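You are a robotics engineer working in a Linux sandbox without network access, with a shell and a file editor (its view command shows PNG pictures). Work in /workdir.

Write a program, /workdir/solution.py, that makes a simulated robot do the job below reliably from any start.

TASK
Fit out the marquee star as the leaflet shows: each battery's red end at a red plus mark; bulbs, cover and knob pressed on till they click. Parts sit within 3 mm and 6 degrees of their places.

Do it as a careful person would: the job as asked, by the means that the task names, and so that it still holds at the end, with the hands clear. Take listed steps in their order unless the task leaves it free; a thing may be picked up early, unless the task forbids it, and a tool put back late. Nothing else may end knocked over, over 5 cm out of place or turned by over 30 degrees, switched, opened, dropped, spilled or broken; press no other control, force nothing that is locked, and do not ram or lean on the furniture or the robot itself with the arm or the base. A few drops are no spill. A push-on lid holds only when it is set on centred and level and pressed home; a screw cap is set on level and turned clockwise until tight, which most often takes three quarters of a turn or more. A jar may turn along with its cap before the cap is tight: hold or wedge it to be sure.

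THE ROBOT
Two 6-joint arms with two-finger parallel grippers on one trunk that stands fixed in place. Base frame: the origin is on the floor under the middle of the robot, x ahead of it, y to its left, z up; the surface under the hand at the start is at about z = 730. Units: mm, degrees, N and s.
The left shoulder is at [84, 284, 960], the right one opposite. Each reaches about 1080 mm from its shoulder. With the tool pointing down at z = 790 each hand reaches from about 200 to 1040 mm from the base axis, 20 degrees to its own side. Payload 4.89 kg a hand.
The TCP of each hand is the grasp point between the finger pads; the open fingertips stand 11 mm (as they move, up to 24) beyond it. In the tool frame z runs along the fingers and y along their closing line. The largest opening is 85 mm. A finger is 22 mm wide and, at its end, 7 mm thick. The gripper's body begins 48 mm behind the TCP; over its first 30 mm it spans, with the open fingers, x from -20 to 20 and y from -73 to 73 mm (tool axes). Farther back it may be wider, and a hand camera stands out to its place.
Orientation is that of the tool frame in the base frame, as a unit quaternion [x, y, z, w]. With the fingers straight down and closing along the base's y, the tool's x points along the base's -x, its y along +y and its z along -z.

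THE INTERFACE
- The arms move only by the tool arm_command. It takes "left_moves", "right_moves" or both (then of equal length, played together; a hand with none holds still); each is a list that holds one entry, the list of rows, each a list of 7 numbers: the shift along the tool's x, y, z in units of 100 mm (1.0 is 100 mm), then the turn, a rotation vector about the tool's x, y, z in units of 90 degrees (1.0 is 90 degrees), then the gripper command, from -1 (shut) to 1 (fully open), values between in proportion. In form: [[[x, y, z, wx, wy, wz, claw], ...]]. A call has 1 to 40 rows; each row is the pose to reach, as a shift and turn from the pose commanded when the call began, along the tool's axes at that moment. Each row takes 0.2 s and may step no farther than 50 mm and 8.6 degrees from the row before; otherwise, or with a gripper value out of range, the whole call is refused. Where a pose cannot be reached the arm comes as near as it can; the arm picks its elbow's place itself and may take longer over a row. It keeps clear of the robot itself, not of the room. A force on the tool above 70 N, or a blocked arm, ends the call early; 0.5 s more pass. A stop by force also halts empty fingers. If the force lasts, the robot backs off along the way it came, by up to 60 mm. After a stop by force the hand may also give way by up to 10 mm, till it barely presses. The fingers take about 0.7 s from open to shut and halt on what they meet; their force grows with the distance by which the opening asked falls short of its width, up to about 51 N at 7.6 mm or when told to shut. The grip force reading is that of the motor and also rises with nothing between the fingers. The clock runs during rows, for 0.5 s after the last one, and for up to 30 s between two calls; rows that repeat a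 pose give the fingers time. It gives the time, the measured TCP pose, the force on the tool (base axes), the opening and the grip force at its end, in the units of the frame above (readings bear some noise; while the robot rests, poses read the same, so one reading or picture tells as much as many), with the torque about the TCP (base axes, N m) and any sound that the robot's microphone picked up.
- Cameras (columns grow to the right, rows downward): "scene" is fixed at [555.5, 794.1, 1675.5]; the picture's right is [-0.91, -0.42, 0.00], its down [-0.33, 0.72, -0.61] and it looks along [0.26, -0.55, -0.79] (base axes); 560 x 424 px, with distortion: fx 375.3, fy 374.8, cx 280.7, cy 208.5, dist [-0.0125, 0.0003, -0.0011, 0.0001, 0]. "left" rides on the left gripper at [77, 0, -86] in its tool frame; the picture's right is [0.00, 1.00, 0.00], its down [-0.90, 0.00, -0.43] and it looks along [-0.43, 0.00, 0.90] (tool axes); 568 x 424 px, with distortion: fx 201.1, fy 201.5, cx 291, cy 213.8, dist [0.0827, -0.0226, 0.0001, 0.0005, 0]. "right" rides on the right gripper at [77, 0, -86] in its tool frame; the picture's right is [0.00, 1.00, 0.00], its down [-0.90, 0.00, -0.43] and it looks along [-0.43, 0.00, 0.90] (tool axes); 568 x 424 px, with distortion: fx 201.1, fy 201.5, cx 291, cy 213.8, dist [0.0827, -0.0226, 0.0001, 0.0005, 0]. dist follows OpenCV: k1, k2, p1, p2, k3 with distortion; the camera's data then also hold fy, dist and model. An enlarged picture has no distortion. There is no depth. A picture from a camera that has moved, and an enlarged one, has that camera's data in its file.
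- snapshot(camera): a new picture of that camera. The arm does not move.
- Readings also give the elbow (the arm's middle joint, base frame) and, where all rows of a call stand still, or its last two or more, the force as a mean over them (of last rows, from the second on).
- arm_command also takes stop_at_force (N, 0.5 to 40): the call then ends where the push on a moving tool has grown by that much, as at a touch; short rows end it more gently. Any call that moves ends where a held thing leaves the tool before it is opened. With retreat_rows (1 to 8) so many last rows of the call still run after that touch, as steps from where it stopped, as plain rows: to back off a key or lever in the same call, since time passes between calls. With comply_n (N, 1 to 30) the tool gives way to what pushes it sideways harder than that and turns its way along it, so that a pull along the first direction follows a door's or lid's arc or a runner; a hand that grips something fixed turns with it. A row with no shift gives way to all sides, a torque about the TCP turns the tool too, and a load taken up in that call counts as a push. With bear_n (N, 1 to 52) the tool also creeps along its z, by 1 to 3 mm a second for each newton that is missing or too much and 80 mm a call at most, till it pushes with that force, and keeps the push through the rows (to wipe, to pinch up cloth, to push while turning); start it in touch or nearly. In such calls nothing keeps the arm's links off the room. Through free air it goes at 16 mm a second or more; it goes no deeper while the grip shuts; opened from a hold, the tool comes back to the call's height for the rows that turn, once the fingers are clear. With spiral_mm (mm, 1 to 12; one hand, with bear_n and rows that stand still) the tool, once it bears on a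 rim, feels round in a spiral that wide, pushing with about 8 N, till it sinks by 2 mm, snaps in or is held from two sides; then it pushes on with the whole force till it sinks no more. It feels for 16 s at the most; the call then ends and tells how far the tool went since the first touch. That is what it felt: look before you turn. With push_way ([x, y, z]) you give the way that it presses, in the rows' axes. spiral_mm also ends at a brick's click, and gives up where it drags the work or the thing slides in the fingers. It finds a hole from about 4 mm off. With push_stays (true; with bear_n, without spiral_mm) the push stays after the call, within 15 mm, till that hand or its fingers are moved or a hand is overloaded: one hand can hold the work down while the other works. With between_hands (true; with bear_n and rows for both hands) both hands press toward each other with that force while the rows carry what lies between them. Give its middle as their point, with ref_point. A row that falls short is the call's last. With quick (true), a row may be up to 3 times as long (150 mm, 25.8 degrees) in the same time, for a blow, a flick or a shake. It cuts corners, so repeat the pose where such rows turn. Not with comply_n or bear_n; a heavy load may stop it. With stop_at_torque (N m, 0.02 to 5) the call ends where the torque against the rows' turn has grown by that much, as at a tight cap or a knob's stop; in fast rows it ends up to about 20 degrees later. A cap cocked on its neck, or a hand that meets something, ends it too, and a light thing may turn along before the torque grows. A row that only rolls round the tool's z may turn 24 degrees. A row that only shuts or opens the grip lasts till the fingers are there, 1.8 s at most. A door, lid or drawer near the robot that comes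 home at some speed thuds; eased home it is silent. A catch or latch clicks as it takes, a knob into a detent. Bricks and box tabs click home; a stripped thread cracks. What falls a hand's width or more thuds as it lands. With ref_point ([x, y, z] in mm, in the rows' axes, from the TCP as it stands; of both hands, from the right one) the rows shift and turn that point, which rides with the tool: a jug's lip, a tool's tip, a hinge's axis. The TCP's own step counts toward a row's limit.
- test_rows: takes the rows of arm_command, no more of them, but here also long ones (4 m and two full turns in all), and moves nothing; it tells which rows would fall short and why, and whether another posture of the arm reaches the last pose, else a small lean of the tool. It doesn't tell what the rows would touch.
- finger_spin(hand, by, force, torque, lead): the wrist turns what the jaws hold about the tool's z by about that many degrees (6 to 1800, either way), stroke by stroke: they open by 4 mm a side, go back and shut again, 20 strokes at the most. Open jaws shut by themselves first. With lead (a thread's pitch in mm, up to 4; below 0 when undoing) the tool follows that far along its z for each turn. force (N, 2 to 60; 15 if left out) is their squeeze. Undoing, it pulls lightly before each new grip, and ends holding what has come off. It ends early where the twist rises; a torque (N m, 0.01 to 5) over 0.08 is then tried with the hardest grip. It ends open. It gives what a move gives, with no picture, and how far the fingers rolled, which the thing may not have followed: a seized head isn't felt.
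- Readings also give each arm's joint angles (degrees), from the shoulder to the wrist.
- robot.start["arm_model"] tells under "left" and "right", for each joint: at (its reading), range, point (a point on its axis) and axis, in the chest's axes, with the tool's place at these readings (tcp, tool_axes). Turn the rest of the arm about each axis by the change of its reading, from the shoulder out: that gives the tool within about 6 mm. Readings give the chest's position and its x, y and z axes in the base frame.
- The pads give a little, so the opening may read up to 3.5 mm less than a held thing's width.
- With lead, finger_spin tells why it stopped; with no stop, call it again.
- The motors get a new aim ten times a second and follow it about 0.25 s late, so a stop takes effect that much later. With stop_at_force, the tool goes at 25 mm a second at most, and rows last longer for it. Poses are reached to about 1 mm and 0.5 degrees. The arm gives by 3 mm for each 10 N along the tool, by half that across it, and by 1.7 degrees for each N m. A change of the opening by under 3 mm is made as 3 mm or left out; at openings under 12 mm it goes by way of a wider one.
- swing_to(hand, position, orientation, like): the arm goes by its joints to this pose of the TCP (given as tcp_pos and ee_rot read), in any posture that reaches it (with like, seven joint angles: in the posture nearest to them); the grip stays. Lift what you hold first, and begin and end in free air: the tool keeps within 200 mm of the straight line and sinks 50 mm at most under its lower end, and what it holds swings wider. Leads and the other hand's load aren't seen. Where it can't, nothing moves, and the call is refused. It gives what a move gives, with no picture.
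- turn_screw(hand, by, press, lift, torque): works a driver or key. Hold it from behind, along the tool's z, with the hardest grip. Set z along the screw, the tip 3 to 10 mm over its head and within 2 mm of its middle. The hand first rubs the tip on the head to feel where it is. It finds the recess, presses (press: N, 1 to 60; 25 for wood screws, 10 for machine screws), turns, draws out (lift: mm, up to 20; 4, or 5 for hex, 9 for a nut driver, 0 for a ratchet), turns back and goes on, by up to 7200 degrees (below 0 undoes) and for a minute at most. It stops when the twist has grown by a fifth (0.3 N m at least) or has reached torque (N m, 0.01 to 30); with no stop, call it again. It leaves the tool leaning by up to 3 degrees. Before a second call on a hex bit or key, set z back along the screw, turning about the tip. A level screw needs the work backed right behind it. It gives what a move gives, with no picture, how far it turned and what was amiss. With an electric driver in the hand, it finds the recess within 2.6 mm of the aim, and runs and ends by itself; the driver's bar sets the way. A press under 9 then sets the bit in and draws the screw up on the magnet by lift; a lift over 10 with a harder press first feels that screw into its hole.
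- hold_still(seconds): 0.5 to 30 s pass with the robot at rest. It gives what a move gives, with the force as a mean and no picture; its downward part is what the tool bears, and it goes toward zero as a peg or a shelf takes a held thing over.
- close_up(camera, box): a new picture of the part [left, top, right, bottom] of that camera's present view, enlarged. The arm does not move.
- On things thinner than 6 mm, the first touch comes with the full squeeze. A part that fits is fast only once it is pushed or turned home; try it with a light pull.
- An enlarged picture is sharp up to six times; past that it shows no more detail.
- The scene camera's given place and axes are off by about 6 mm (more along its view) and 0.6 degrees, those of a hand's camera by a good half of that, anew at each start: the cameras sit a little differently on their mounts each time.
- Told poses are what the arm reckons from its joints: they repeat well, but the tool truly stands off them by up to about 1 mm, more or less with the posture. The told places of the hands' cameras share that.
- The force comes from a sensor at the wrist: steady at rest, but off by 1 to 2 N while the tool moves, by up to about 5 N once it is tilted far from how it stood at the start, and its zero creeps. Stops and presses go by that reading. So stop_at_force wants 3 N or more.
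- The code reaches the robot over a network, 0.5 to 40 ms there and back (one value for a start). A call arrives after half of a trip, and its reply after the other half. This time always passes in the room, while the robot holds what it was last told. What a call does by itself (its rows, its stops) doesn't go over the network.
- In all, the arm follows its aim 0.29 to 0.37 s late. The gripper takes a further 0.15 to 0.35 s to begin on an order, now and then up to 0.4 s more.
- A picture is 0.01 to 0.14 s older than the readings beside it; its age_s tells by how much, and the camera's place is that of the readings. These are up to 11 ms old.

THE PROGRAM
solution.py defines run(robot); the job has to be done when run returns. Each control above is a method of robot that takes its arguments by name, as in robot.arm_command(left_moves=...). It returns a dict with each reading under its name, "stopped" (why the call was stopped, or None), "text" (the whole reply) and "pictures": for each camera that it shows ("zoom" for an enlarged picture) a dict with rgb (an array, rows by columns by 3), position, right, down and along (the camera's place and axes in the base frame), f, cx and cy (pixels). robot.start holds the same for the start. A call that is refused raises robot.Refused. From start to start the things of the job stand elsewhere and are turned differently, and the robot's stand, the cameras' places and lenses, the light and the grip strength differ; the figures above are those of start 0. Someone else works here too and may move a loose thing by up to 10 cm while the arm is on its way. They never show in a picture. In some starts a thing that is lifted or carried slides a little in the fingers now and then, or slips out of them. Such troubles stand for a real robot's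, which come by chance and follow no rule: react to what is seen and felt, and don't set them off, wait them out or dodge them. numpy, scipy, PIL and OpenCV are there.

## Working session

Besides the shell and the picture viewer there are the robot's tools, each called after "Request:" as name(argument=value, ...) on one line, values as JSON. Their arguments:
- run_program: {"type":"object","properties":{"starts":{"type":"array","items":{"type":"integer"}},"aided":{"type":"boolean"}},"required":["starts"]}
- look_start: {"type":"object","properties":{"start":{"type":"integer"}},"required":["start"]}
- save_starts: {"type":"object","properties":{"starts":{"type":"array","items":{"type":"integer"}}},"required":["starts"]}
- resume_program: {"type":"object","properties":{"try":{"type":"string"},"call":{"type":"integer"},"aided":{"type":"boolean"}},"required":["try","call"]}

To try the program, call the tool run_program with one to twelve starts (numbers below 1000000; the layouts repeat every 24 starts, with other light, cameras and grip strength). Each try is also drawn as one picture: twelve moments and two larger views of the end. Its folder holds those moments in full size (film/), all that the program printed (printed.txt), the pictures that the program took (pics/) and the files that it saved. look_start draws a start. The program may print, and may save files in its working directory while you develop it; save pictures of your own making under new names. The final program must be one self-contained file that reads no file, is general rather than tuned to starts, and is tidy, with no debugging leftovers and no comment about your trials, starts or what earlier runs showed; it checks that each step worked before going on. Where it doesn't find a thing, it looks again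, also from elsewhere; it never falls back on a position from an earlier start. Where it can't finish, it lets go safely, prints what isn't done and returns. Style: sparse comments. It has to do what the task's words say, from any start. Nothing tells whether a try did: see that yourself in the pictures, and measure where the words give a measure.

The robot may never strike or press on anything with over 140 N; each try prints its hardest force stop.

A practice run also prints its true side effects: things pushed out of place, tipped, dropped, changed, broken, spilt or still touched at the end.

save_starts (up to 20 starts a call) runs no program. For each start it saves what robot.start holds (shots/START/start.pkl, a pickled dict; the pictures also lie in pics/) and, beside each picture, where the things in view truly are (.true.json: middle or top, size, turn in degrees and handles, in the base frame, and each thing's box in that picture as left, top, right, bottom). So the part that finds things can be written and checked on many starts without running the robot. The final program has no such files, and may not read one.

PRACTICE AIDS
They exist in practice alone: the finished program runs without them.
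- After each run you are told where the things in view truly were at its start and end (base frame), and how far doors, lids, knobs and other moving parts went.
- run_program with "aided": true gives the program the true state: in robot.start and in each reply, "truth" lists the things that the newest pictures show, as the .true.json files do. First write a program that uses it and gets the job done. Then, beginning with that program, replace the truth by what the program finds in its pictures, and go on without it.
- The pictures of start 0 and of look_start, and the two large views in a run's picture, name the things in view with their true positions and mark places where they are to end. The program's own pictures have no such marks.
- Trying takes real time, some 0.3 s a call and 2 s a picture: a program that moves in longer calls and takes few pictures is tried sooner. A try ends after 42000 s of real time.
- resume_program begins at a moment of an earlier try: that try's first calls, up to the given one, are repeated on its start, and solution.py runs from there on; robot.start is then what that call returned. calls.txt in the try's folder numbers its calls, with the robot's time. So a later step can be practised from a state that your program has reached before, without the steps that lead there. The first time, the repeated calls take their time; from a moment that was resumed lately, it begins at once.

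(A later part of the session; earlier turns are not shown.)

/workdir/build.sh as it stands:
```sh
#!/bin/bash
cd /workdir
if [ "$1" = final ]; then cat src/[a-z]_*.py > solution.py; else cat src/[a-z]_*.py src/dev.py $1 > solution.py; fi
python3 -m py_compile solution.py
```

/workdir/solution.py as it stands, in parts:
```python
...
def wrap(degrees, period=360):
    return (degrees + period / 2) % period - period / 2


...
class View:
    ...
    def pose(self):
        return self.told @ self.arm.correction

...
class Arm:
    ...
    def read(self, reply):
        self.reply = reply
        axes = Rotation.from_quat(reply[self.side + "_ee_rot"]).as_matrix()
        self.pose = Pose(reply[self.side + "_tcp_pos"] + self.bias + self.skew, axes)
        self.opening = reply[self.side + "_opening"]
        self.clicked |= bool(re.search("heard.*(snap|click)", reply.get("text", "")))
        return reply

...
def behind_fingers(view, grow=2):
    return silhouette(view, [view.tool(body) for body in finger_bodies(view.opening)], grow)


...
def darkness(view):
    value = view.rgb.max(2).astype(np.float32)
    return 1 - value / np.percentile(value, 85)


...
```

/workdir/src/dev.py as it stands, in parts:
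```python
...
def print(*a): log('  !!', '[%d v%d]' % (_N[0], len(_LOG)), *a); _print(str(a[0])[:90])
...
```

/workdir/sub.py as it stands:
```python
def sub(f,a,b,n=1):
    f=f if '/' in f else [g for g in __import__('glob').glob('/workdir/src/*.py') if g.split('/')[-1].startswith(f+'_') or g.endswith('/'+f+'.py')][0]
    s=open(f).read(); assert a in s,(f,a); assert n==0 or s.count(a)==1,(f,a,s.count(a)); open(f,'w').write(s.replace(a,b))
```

```bash
cd /workdir && cat src/d_parts.py src/e_desk.py
```

```text
# ---------------------------------------------------------------- colours

def chroma(rgb):
    share = np.asarray(rgb, np.float32)
    share = share / (share.sum(-1, keepdims=True) + 12)
    red, green, blue = np.moveaxis(share, -1, 0)
    return (red - green) * 0.707 + 1j * (red + green - 2 * blue) * 0.408


WOOD, MAT = chroma((177, 149, 112)), chroma((97, 82, 77))
# Each paint with its range of tones, in degrees round from the wood's tone.
PAINTS = {"yellow": ((205, 178, 67), 12, 50), "green": ((82, 158, 89), 60, 132), "teal": ((72, 166, 170), 134, 167),
          "blue": ((71, 126, 202), 168, 198), "purple": ((113, 81, 154), 200, 250), "pink": ((228, 140, 177), 252, 305),
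          "red": ((184, 60, 57), 306, 331), "orange": ((213, 121, 69), 332, 351)}


class Colours:
    def __init__(self, view):
        rgb = cv2.GaussianBlur(view.rgb.astype(np.float32), (0, 0), 0.6) / view.arm.white
        self.chroma, self.value = chroma(rgb), rgb.mean(2)
        self.metal = (np.clip(1.1 - np.abs(self.chroma / WOOD), 0, 1) * np.clip(self.value / 130, 0, 1)).astype(np.float32)
        self.free = ~behind_fingers(view, 3)
        tone = np.degrees(np.angle(self.chroma / WOOD - 0.5)) % 360
        self.masks, self.gleam = {}, disc(round(view.f[0] / 90))
        for paint, (_, low, high) in PAINTS.items():
            mask = (tone >= low - 1) & (tone < high + 1) & (self.strength(paint) > 0.45) & (self.value > 22) & self.free
            self.masks[paint] = cv2.morphologyEx(mask.astype(np.uint8), cv2.MORPH_OPEN, np.ones((3, 3), np.uint8)) > 0

    def strength(self, paint):
        full = chroma(PAINTS[paint][0])
        ground = WOOD * np.clip((full / WOOD).real, 0, 1)
        return ((self.chroma - ground) / (full - ground)).real

    def likeness(self, paints):
        maps = []
        for paint in paints:
            aside = np.abs(((self.chroma - WOOD / 2) / (chroma(PAINTS[paint][0]) - WOOD / 2)).imag)
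            maps.append(np.clip(self.strength(paint) - 1.5 * np.maximum(aside - 0.25, 0), -0.3, 1))
        return np.max(maps, 0).astype(np.float32)

    def mask(self, paints):
        """Where these paints are, with the gaps filled that gleams and stems leave in them."""
        mask = np.any([self.masks[paint] for paint in paints], 0).astype(np.uint8)
        mask = cv2.morphologyEx(mask, cv2.MORPH_CLOSE, self.gleam)
        hulls = np.zeros_like(mask)
        for contour in cv2.findContours(mask, cv2.RETR_EXTERNAL, cv2.CHAIN_APPROX_SIMPLE)[0]:
            hull = cv2.convexHull(contour)
            if cv2.contourArea(contour) > 0.35 * cv2.contourArea(hull):
                cv2.fillConvexPoly(hulls, hull, 1)
        mask |= hulls & (self.metal > 0.5)
        return ndimage.binary_fill_holes(cv2.morphologyEx(mask, cv2.MORPH_CLOSE, self.gleam))

    def grounds(self):
        """Where the picture shows wood (1) or a dark mat (2)."""
        tint = cv2.blur(np.dstack([self.chroma.real, self.chroma.imag]), (3, 3)) @ np.array([1, 1j]) / WOOD
        wood = (np.abs(np.angle(tint, deg=True)) < 11) & (np.abs(tint) > 0.55) & (np.abs(tint) < 1.5) & self.free
        bright = np.percentile(self.value[wood], 70) if wood.sum() > 500 else 170
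        mat = (np.abs(tint - MAT / WOOD) < 0.33) & (self.value < 0.76 * bright) & (self.value > 0.2 * bright)
        return np.where(mat, 2, wood).astype(np.uint8)


# ---------------------------------------------------------------- the parts
# A part's z is its axis: from a bulb's stem to its dome, from the knob's hole to its top, toward a battery's red end.

class Kind:
    def __init__(self, name, body, thickness, stem=()):
        self.name, self.body, self.thickness = name, body, thickness
        self.pieces = [body] + list(stem)
        self.solid = np.vstack(self.pieces)
        self.middle = (body.min(0) + body.max(0)) / 2


def rounded_box(half_x, half_y, height, r):
    ball = lathe([(r * np.cos(a), r * np.sin(a)) for a in np.radians([-75, -30, 0, 30, 75])], 8)
    return (box((r - half_x, half_x - r), (r - half_y, half_y - r), (r - 0.3, height - r))[:, None] + ball).reshape(-1, 3)


BULB = Kind("bulb", lathe([(13, 0), (13.85, 1), (13.85, 16.5), (12.7, 20.3), (9.9, 23.6), (5.5, 26), (1, 27)]), (9.5, 19),
            [lathe([(5.5, 0), (5.5, -8), (3.3, -11)], 16)])
KNOB = Kind("knob", lathe([(11, 0), (11, 16.1), (9.5, 18)]), (6, 16))
BATTERY = Kind("battery", lathe([(5.5, -24.7), (7, -23.2), (7, 23.2), (5.5, 24.7)], 20), (4, 9.4))
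COVER = Kind("cover", rounded_box(34.5, 25.6, 19.3, 3), (12, 40))
SORTS = [(BULB, (paint,)) for paint in ("yellow", "red", "blue", "orange", "purple", "green")] + [
    (BATTERY, ("blue", "red")), (KNOB, ("pink",)), (COVER, ("teal",))]


class Part:
    """A loose part: first only spotted, with a pose once it has been fitted to close views."""

    def __init__(self, sort, at, rating=0.0):
        self.sort, (self.kind, self.paints) = sort, sort
        self.at, self.rating, self.pose = np.array(at, float), rating, None
        self.failures, self.presses, self.blocked, self.rests = 0, 0, [], []

    def put(self, pose):
        self.pose, self.at = pose, pose(self.kind.middle)


def spots_of(view, sort):
    """The middles (pixels) of the patches that are as thick as a part of this sort, each with its thickness."""
    kind, paints = sort
    mask = view.colours.mask(paints[:1])
    labels, _ = ndimage.label(mask)
    inside = cv2.distanceTransform(mask.astype(np.uint8), cv2.DIST_L2, 5)
    found = []
    for label, window in enumerate(ndimage.find_objects(labels), 1):
        v, u = np.nonzero(labels[window] == label)
        pixels = np.column_stack([u + window[1].start, v + window[0].start])
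        if len(pixels) < 20 or view.rays(pixels[:1])[0, 2] > -0.3:
            continue
        scale = view.scale_at(view.on_level(pixels.mean(0), TABLE + 20)[0])
        radius = (inside[pixels[:, 1], pixels[:, 0]] + 0.3) / scale
        span = 17.5 if kind is BULB else 60
        left = np.ones(len(pixels), bool)
        while left.any():
            k = np.argmax(radius * left)
            if not kind.thickness[0] <= radius[k] <= kind.thickness[1]:
                break
            distance = np.linalg.norm(pixels - pixels[k], axis=1) / scale
            found.append((pixels[distance < span].mean(0), radius[k]))
            left &= distance > 1.25 * span
    return found


def painted_at(view, sort, at):
    """Whether the view has the sort's paint about this point; None if it does not show the point."""
    ball = at + 16 * BALL
    near = silhouette(view, [ball])
    if (at - view.pose.p) @ view.pose.z < 40 or not view.shows(view.project(ball)).all() or not view.colours.free[near].all():
        return None
    return bool(view.colours.mask(sort[1][:1])[near].mean() > 0.03)


def meeting(views, pixels):
    """The point nearest to the rays through these pixels, and by how much they miss it."""
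    rays = [view.rays(uv)[0] for view, uv in zip(views, pixels)]
    across = [np.eye(3) - np.outer(ray, ray) for ray in rays]
    point = np.linalg.lstsq(sum(across), sum(a @ view.pose.p for a, view in zip(across, views)), rcond=None)[0]
    return point, max(np.linalg.norm(a @ (point - view.pose.p)) for a, view in zip(across, views))


def overlap(view, mask, body):
    """How well the body's silhouette covers the mask about it, from 0 to 1."""
    pixels = view.project(body)
    pad = 7 * view.scale_at(body.mean(0))
    (u0, v0), (u1, v1) = np.clip([pixels.min(0) - pad, pixels.max(0) + pad], 0, mask.shape[::-1]).astype(int)
    if min(u1 - u0, v1 - v0) < 3:
        return 0.0
    hull = cv2.convexHull(np.clip(pixels - (u0, v0), -9999, 9999).round().astype(np.int32))
    zones = cv2.polylines(np.zeros((v1 - v0, u1 - u0), np.uint8), [hull], True, 1, int(2 * pad) + 1)
    cv2.fillConvexPoly(zones, hull, 2)
    drawn, seen = (zones == 2) & view.colours.free[v0:v1, u0:u1], (zones > 0) & mask[v0:v1, u0:u1]
    return np.sum(drawn & seen) / max(np.sum(drawn | seen), 1)


def part_outline(view, sort, body=0, **options):
    others = view.colours.mask([paint for paint in PAINTS if paint not in sort[1] + ("yellow", "orange")])
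    hidden = ~view.colours.free | (cv2.morphologyEx(others.astype(np.uint8), cv2.MORPH_OPEN, np.ones((9, 9), np.uint8)) > 0)
    return Outline(view, view.colours.likeness(sort[1]), body, hidden, **options)


def refine(views, sort, pose, spread, reaches=(3, 1.5, 1)):
    """The pose fitted to the part's outline in the views, and the agreement."""
    kind = sort[0]
    outlines = [part_outline(view, sort, beside=range(1, len(kind.pieces))) for view in views]
    stems = [Outline(view, view.colours.metal, 1, beside=(0,)) for view in views if kind is BULB]
    about, back = pose @ Pose(kind.middle), Pose(-kind.middle)
    x = fit_outlines(outlines + stems, lambda x: list(map(nudged(about, x) @ back, kind.pieces)), spread, reaches)
    return nudged(about, x) @ back, agreement(outlines)


def attitudes(kind):
    if kind is COVER:
        return [turn(Z, yaw) @ lean for yaw in range(0, 180, 10) for lean in (np.eye(3), turn(X, 90), turn(Y, 90))]
    rings = [(0, 360), (30, 45), (60, 30), (90, 15), (120, 30), (150, 45), (180, 360)]
    return [turn(Z, yaw) @ turn(Y, tilt) for tilt, step in rings for yaw in range(0, 360, step)]


def stem_shown(view, paint, pose):
    """From 1 where the view has metal in the place of the bulb's stem, by 0 where that is hidden, to -1 where it has paint."""
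    body, stem = (silhouette(view, [pose(piece)]) for piece in BULB.pieces)
    bare = stem & (~body | ((view.pose.p - pose.p) @ pose.z < 0))
    return np.sum(view.colours.metal[bare] - view.colours.masks[paint][bare]) / max(stem.sum(), 1)


def measure(views, sort, at):
    """The pose of the part that is seen at this point, or None if no such part fits there."""
    kind, paints = sort
    patch = np.array([0, 0, -6.5]) if kind is BATTERY else kind.middle - (kind is BULB) * Z
    masks = [view.colours.mask(paints) for view in views]

    def cover(pose):
        return np.mean([overlap(view, mask, pose(kind.body)) for view, mask in zip(views, masks)])

    def fitted(guess):
        pose, agreed = refine(views, sort, guess, [8, 8, 8, 30, 30, 30], (4, 3, 1.5, 1))
        covered = cover(pose)
        stem = np.mean([stem_shown(view, paints[0], pose) for view in views]) if kind is BULB else 0
        likely = agreed > 0.5 and covered > 0.6 and pose(kind.solid)[:, 2].min() > TABLE - 4
        return likely * (agreed + covered + stem / 2), pose

    tried, fits = [], []
    for guess in sorted((Pose(at - R @ patch, R) for R in attitudes(kind)), key=cover, reverse=True):
        if len(tried) < (12 if kind is BULB else 4) and all(angle(guess.z, other.z) > 40 for other in tried):
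            tried.append(guess)
            fits.append(fitted(guess))
            if len(tried) > 2 and max(score for score, _ in fits) > 2.05:
                break
    fits.sort(key=lambda fit: -fit[0])
    flipped = [fitted(pose @ Pose(19 * Z, turn(X, 180))) for _, pose in fits[:2] if kind is BULB]
    score, pose = max(fits + flipped, key=lambda fit: fit[0])
    return levelled(kind, pose) if score else None


def levelled(kind, pose):
    """A round part that seems to lie nearly level does lie level."""
    if kind is COVER or abs(pose.z[2]) > 0.07:
        return pose
    R = axes_from(pose.z * (1, 1, 0), pose.x)
    return Pose(pose(kind.middle) - R @ kind.middle, R)


def parts_in(views):
    """The parts that both close views show."""
    parts = []
    for sort in SORTS:
        first, second = (spots_of(view, sort) for view in views[:2])
        for spot, _ in first:
            pairs = [meeting(views[:2], (spot, other)) for other, _ in second]
            pairs = [(miss, at) for at, miss in pairs if miss < 6 and TABLE - 5 < at[2] < TABLE + 55]
            if pairs:
                parts.append(Part(sort, min(pairs, key=lambda pair: pair[0])[1]))
    return parts


def hole_shown(view, pose):
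    """Whether the knob's end that faces the camera has the hole, and which end that is (-1 for the pose's bottom)."""
    facing = unit(view.pose.p - pose(KNOB.middle)) @ pose.z
    if abs(facing) < 0.45:
        return None, 0
    end = 18.0 if facing > 0 else 0.0
    value = cv2.blur(view.colours.value, (3, 3))
    middle, ring = (cv2.remap(value, view.project(pose(lathe([(r, end) for r in radii], 16)))[None].astype(np.float32), None,
                              cv2.INTER_LINEAR) for radii in ((1, 2, 3, 4), (7,)))
    return np.percentile(middle, 10) < 0.9 * np.percentile(ring, 30), np.sign(facing)


# ---------------------------------------------------------------- the table and what stands on it

BOARD_TOP, RACK_TOP, CLUTTER_TOP, TALL = 9.0, 20.0, 14.0, 900.0
MARGINS = (0, 2, 4, 6, 10, 16)


def disc(radius):
    return cv2.getStructuringElement(cv2.MORPH_ELLIPSE, (2 * radius + 1,) * 2)


def grown(mask, cells):
    change = cv2.dilate if cells > 0 else cv2.erode
    return change(mask.astype(np.uint8), disc(abs(cells))) > 0


def patches(mask, least):
    labels, _ = ndimage.label(mask)
    sizes = np.bincount(labels.ravel())
    return [labels == k for k in np.argsort(-sizes) if k and sizes[k] >= least]


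class Desk(Plan):
    def __init__(self):
        super().__init__((200, 1450), (-900, 1000), 2)
        self.top = self.boards = self.racks = self.bare = self.clutter = np.zeros(self.shape, bool)
        self.fixed = np.zeros(self.shape, np.float32)

    def oblong(self, mask):
        (x, y), size, yaw = cv2.minAreaRect(self.xy[mask].astype(np.float32))
        return self.polygon(cv2.boxPoints(((x, y), size, yaw)))

    def star_area(self, star):
        return self.polygon(star(star_polygon(146, 71)), False) | self.polygon(star(BASE))

    def learn(self, views, star):
        """Finds the table top, the boards with their racks, and what stands high."""
        wood, mat, rack, beside_rack, pale, seen = np.zeros((6, *self.shape), bool)
        for view in views:
            grounds = view.colours.grounds()
            ground, valid = self.seen(view, TABLE, grounds)
            wood |= valid & (ground == 1)
            seen |= valid
            white = (np.abs(view.colours.chroma) < 0.04) & (view.colours.value > 90)
            pale |= valid & (self.seen(view, TABLE, white.astype(np.uint8))[0] > 0)
            ground, valid = self.seen(view, TABLE + BOARD_TOP, grounds)
            mat |= valid & (ground == 2)
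            ground, valid = self.seen(view, TABLE + RACK_TOP, grounds)
            rack |= valid & (ground == 1)
            beside_rack |= valid & (ground == 2)
        own = self.star_area(star)
        level = grown(grown(grown(grown(wood | mat | own, 2), -2), -8), 8)
        top = next((patch for patch in patches(level, 20000) if patch[self.index(star.p)]), None)
        if top is None:
            raise Trouble("the table top was not seen")
        x, y = self.xy[..., 0], self.xy[..., 1]
        front = np.median(x[top.argmax(0), 0][top.any(0)])
        near = top[(x[:, 0] > front + 20) & (x[:, 0] < front + 260)]
        right, left = np.median(y[0, near.argmax(1)]), np.median(y[0, ::-1][near[:, ::-1].argmax(1)])
        self.top = (x > front) & (y > right) & (y < left) & (x < x[top].max())
        self.boards = np.zeros(self.shape, bool)
        for patch in patches(grown(grown(mat & self.top & (x < front + 400) & ~grown(own, 4), -3), 3), 5000):
            self.boards |= grown(self.oblong(patch), 1)
        self.racks = np.zeros(self.shape, bool)
        for patch in patches(grown(grown(rack & ~beside_rack & ~mat & grown(self.boards, -2), -2), 2), 150):
            self.racks |= self.oblong(patch)
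        self.racks &= ~grown(beside_rack, -1)
        self.bare = self.top & np.where(self.boards, mat, wood)
        behind = self.top & (x > star.p[0] + 100) & ~grown(own | self.boards, 6)
        self.clutter = behind & grown(grown(~self.bare, -1), 1) & (x > front + 440)
        for patch in patches(grown(grown(grown(grown(pale & ~wood & behind, 2), -2), -6), 6), 2500):
            slope = np.cumsum(np.maximum.accumulate(grown(patch, 3), 0), 0) * self.cell * 1.2
            self.fixed = np.maximum(self.fixed, np.where(slope > 0, slope + 6, 0).astype(np.float32))
            self.top = self.top & (slope == 0)
        # The room round the table: wall and shelf, the chair's back, and the bag on the chair with its handles.
        self.fixed[(x < front - 190) & (y > left - 285)] = 90
        self.fixed[(x < front - 300) & (y > left - 230)] = 250
        self.fixed[(x > front + 680) | (x > front + 350) & (y < right - 12) | (x < front - 60) & (y > left + 5)] = TALL

    def revise(self, views):
        """Close views show the racks more exactly."""
        seen = [self.seen(view, TABLE + RACK_TOP, view.colours.grounds()) for view in views]
        wood = np.all([valid & (ground == 1) for ground, valid in seen], 0) & grown(self.boards, -4)
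        mat = np.any([valid & (ground == 2) for ground, valid in seen], 0)
        self.racks = (self.racks | grown(grown(wood, -3), 3)) & ~grown(grown(mat, -1), 1)

    def explain(self, point):
        """What looked like clutter about this point is a part."""
        self.clutter = self.clutter & (np.linalg.norm(self.xy - point[:2], axis=2) > 42)

    def ground(self, point):
        return TABLE + BOARD_TOP * self.boards[self.index(point)]

    def relief(self, star, bodies):
        """The heights of everything, with the star and these convex bodies."""
        height = np.max([self.fixed, RACK_TOP * self.racks, BOARD_TOP * self.boards, CLUTTER_TOP * self.clutter], 0).astype(np.float32)
        rim = self.polygon(star(star_polygon(146, 71)), False)
        height[rim] = RIM_TOP
        height[self.polygon(star(star_polygon(135, 65.5)), False)] = 12
        height += TABLE
        shaft = lathe([(3, BASE_TOP), (3, 34)], 8) + SHAFT_AT
        for body in [star(BASE), star(shaft)] + star_bodies(star) + list(bodies):
            levels = np.linspace(body[:, 2].mean(), body[:, 2].max(), 4)
            for low, high in zip([0, *levels[1:3]], levels[1:]):
                area = self.polygon(body[body[:, 2] >= low])
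                height[area] = np.maximum(height[area], high)
        return Relief(self, height)


class Relief:
    def __init__(self, plan, height):
        self.plan = plan
        self.heights = np.stack([cv2.dilate(height, disc(margin // plan.cell)) for margin in MARGINS])

    def gaps(self, points):
        i, j = self.plan.index(points)
        return points[:, 2] - self.heights[:, i, j]

    def room(self, points):
        """About how many mm of room the points have; a gap from above counts for more, as heights are known well."""
        return np.minimum(np.array(MARGINS)[:, None] + 1.0, 2.5 * self.gaps(points)).max(0).min()

    def lift(self, points):
        """By how much the points have to rise to pass well over everything."""
        return max(0.0, 14 - self.gaps(points)[-1].min(), TABLE + 57 - points[:, 2].min())


@functools.lru_cache(None)
def hand_points(opening):
    """Points on the gripper and its camera, in the tool's frame."""
    tip, y = fingertip(opening), opening / 2
    back = tip - np.arange(3, 40, 4.0)
    finger = np.vstack([box(np.linspace(-11, 11, 7), (y + 0.5, y + 3.5, y + 7), (tip,)),
                        box((-11, 11), (y + 0.5, y + 3.5, y + 7), back),
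                        box((-7.5, -2.5, 2.5, 7.5), (y + 10, y + 13), back[1:] + 1),
                        box((-15, 0, 15), y + np.arange(0, 16, 5), (tip - 38, tip - 50)),
                        box((-12, 0, 12), y + np.arange(20, 34, 6), (tip - 44, tip - 54)),
                        box((-21, 21), np.linspace(6, y + 14, 6), (tip - 62, -60, -80)),
                        box((-15, 15), (y + 38, 70), (-55, -80))])
    camera = np.vstack([box((x,), (-19, -6, 6, 19), (z,)) for x, z in ((62, -89), (76, -83), (91, -77), (97, -92), (103, -106))])
    return np.vstack([finger, finger * (1, -1, 1), camera, lathe([(54, z) for z in (-77, -90, -108, -130, -160, -195)], 30)])


def arm_points(arm, pose, opening):
    middle, across, link = arm.wrist(pose.p, pose.z)
    joint = middle - arm.link * link
    forearm = joint - arm.offset * across
    span = forearm - arm.shoulder
    bend = np.arccos(np.clip((span @ span + arm.fore ** 2 - arm.upper ** 2) / (2 * arm.fore * np.linalg.norm(span)), -1, 1))
    to_elbow = -arm.fore * turn(across, np.degrees(bend)) @ unit(span)
    joints = np.array([middle, joint, (joint + forearm) / 2, *(forearm + s * to_elbow for s in (0, 0.2, 0.45, 0.7, 1))])
    housing = np.linspace(joint, forearm - 0.03 * to_elbow, 4)[:, None] + lathe([(12, -74), (28, -69), (43, -59), (54, -44)], 12)
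    return np.vstack([pose(hand_points(round(opening))), *(joints[:, None] + 58 * BALL), *housing])
```

```bash
cd /workdir && cat > /tmp/e.py <<'EOF'
from sub import sub
sub('a', '''def wrap(degrees, period=360):
    return (degrees + period / 2) % period - period / 2


''', '')
sub('c', '''    dark, hidden, eye = darkness(view), behind_fingers(view, 4), view.pose.p
''', '''    dark, hidden = darkness(view), behind_fingers(view, 4)
''')
EOF
PYTHONPATH=. python3 /tmp/e.py; grep -n "wrap(" src/*.py; ./build.sh final; awk 'length>135 {print FILENAME": "FNR": "$0}' src/[a-z]_*.py; python3 - <<'EOF'
import ast
t=ast.parse(open('/workdir/solution.py').read())
for f in ast.walk(t):
    if isinstance(f,ast.FunctionDef):
        st={n.id for n in ast.walk(f) if isinstance(n,ast.Name) and isinstance(n.ctx,ast.Store)}|{a.arg for a in f.args.args}
        ld={n.id for n in ast.walk(f) if isinstance(n,ast.Name) and isinstance(n.ctx,ast.Load)}
        u=st-ld-{'_','self'}
        if u: print(f.name,u)
EOF
cp -r src src_040
```

```text
src/dev.py:35:def _wrap(name):
src/dev.py:41:_wrap('snapshot'); _wrap('close_up')
src/g_job.py: 205:                 known = [(p.at, 30 / steep) for p in self.parts if p.sort == sort] + [(p.at, 25) for p in self.decoys if p.sort == sort]
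learn {'seen'}
```

```bash
cd /workdir && cat > /tmp/e.py <<'EOF'
from sub import sub
sub('e', '''        wood, mat, rack, beside_rack, pale, seen = np.zeros((6, *self.shape), bool)
''', '''        wood, mat, rack, beside_rack, pale = np.zeros((5, *self.shape), bool)
''')
sub('e', '''            seen |= valid
''', '')
sub('g', '''                known = [(p.at, 30 / steep) for p in self.parts if p.sort == sort] + [(p.at, 25) for p in self.decoys if p.sort == sort]
''', '''                known = [(p.at, 30 / steep) for p in self.parts if p.sort == sort]
                known += [(p.at, 25) for p in self.decoys if p.sort == sort]
''')
EOF
PYTHONPATH=. python3 /tmp/e.py; ./build.sh final; rm -rf src_040; cp -r src src_040; tail -5 solution.py
```

```text
        print(f"stopped: {trouble}")
    finally:
        job.withdraw()
    missing = [seat.name for seat in job.seats if not seat.done] if job.steps else ["everything"]
    print("not done: " + ", ".join(missing) if missing else "The star is fitted out.")
```

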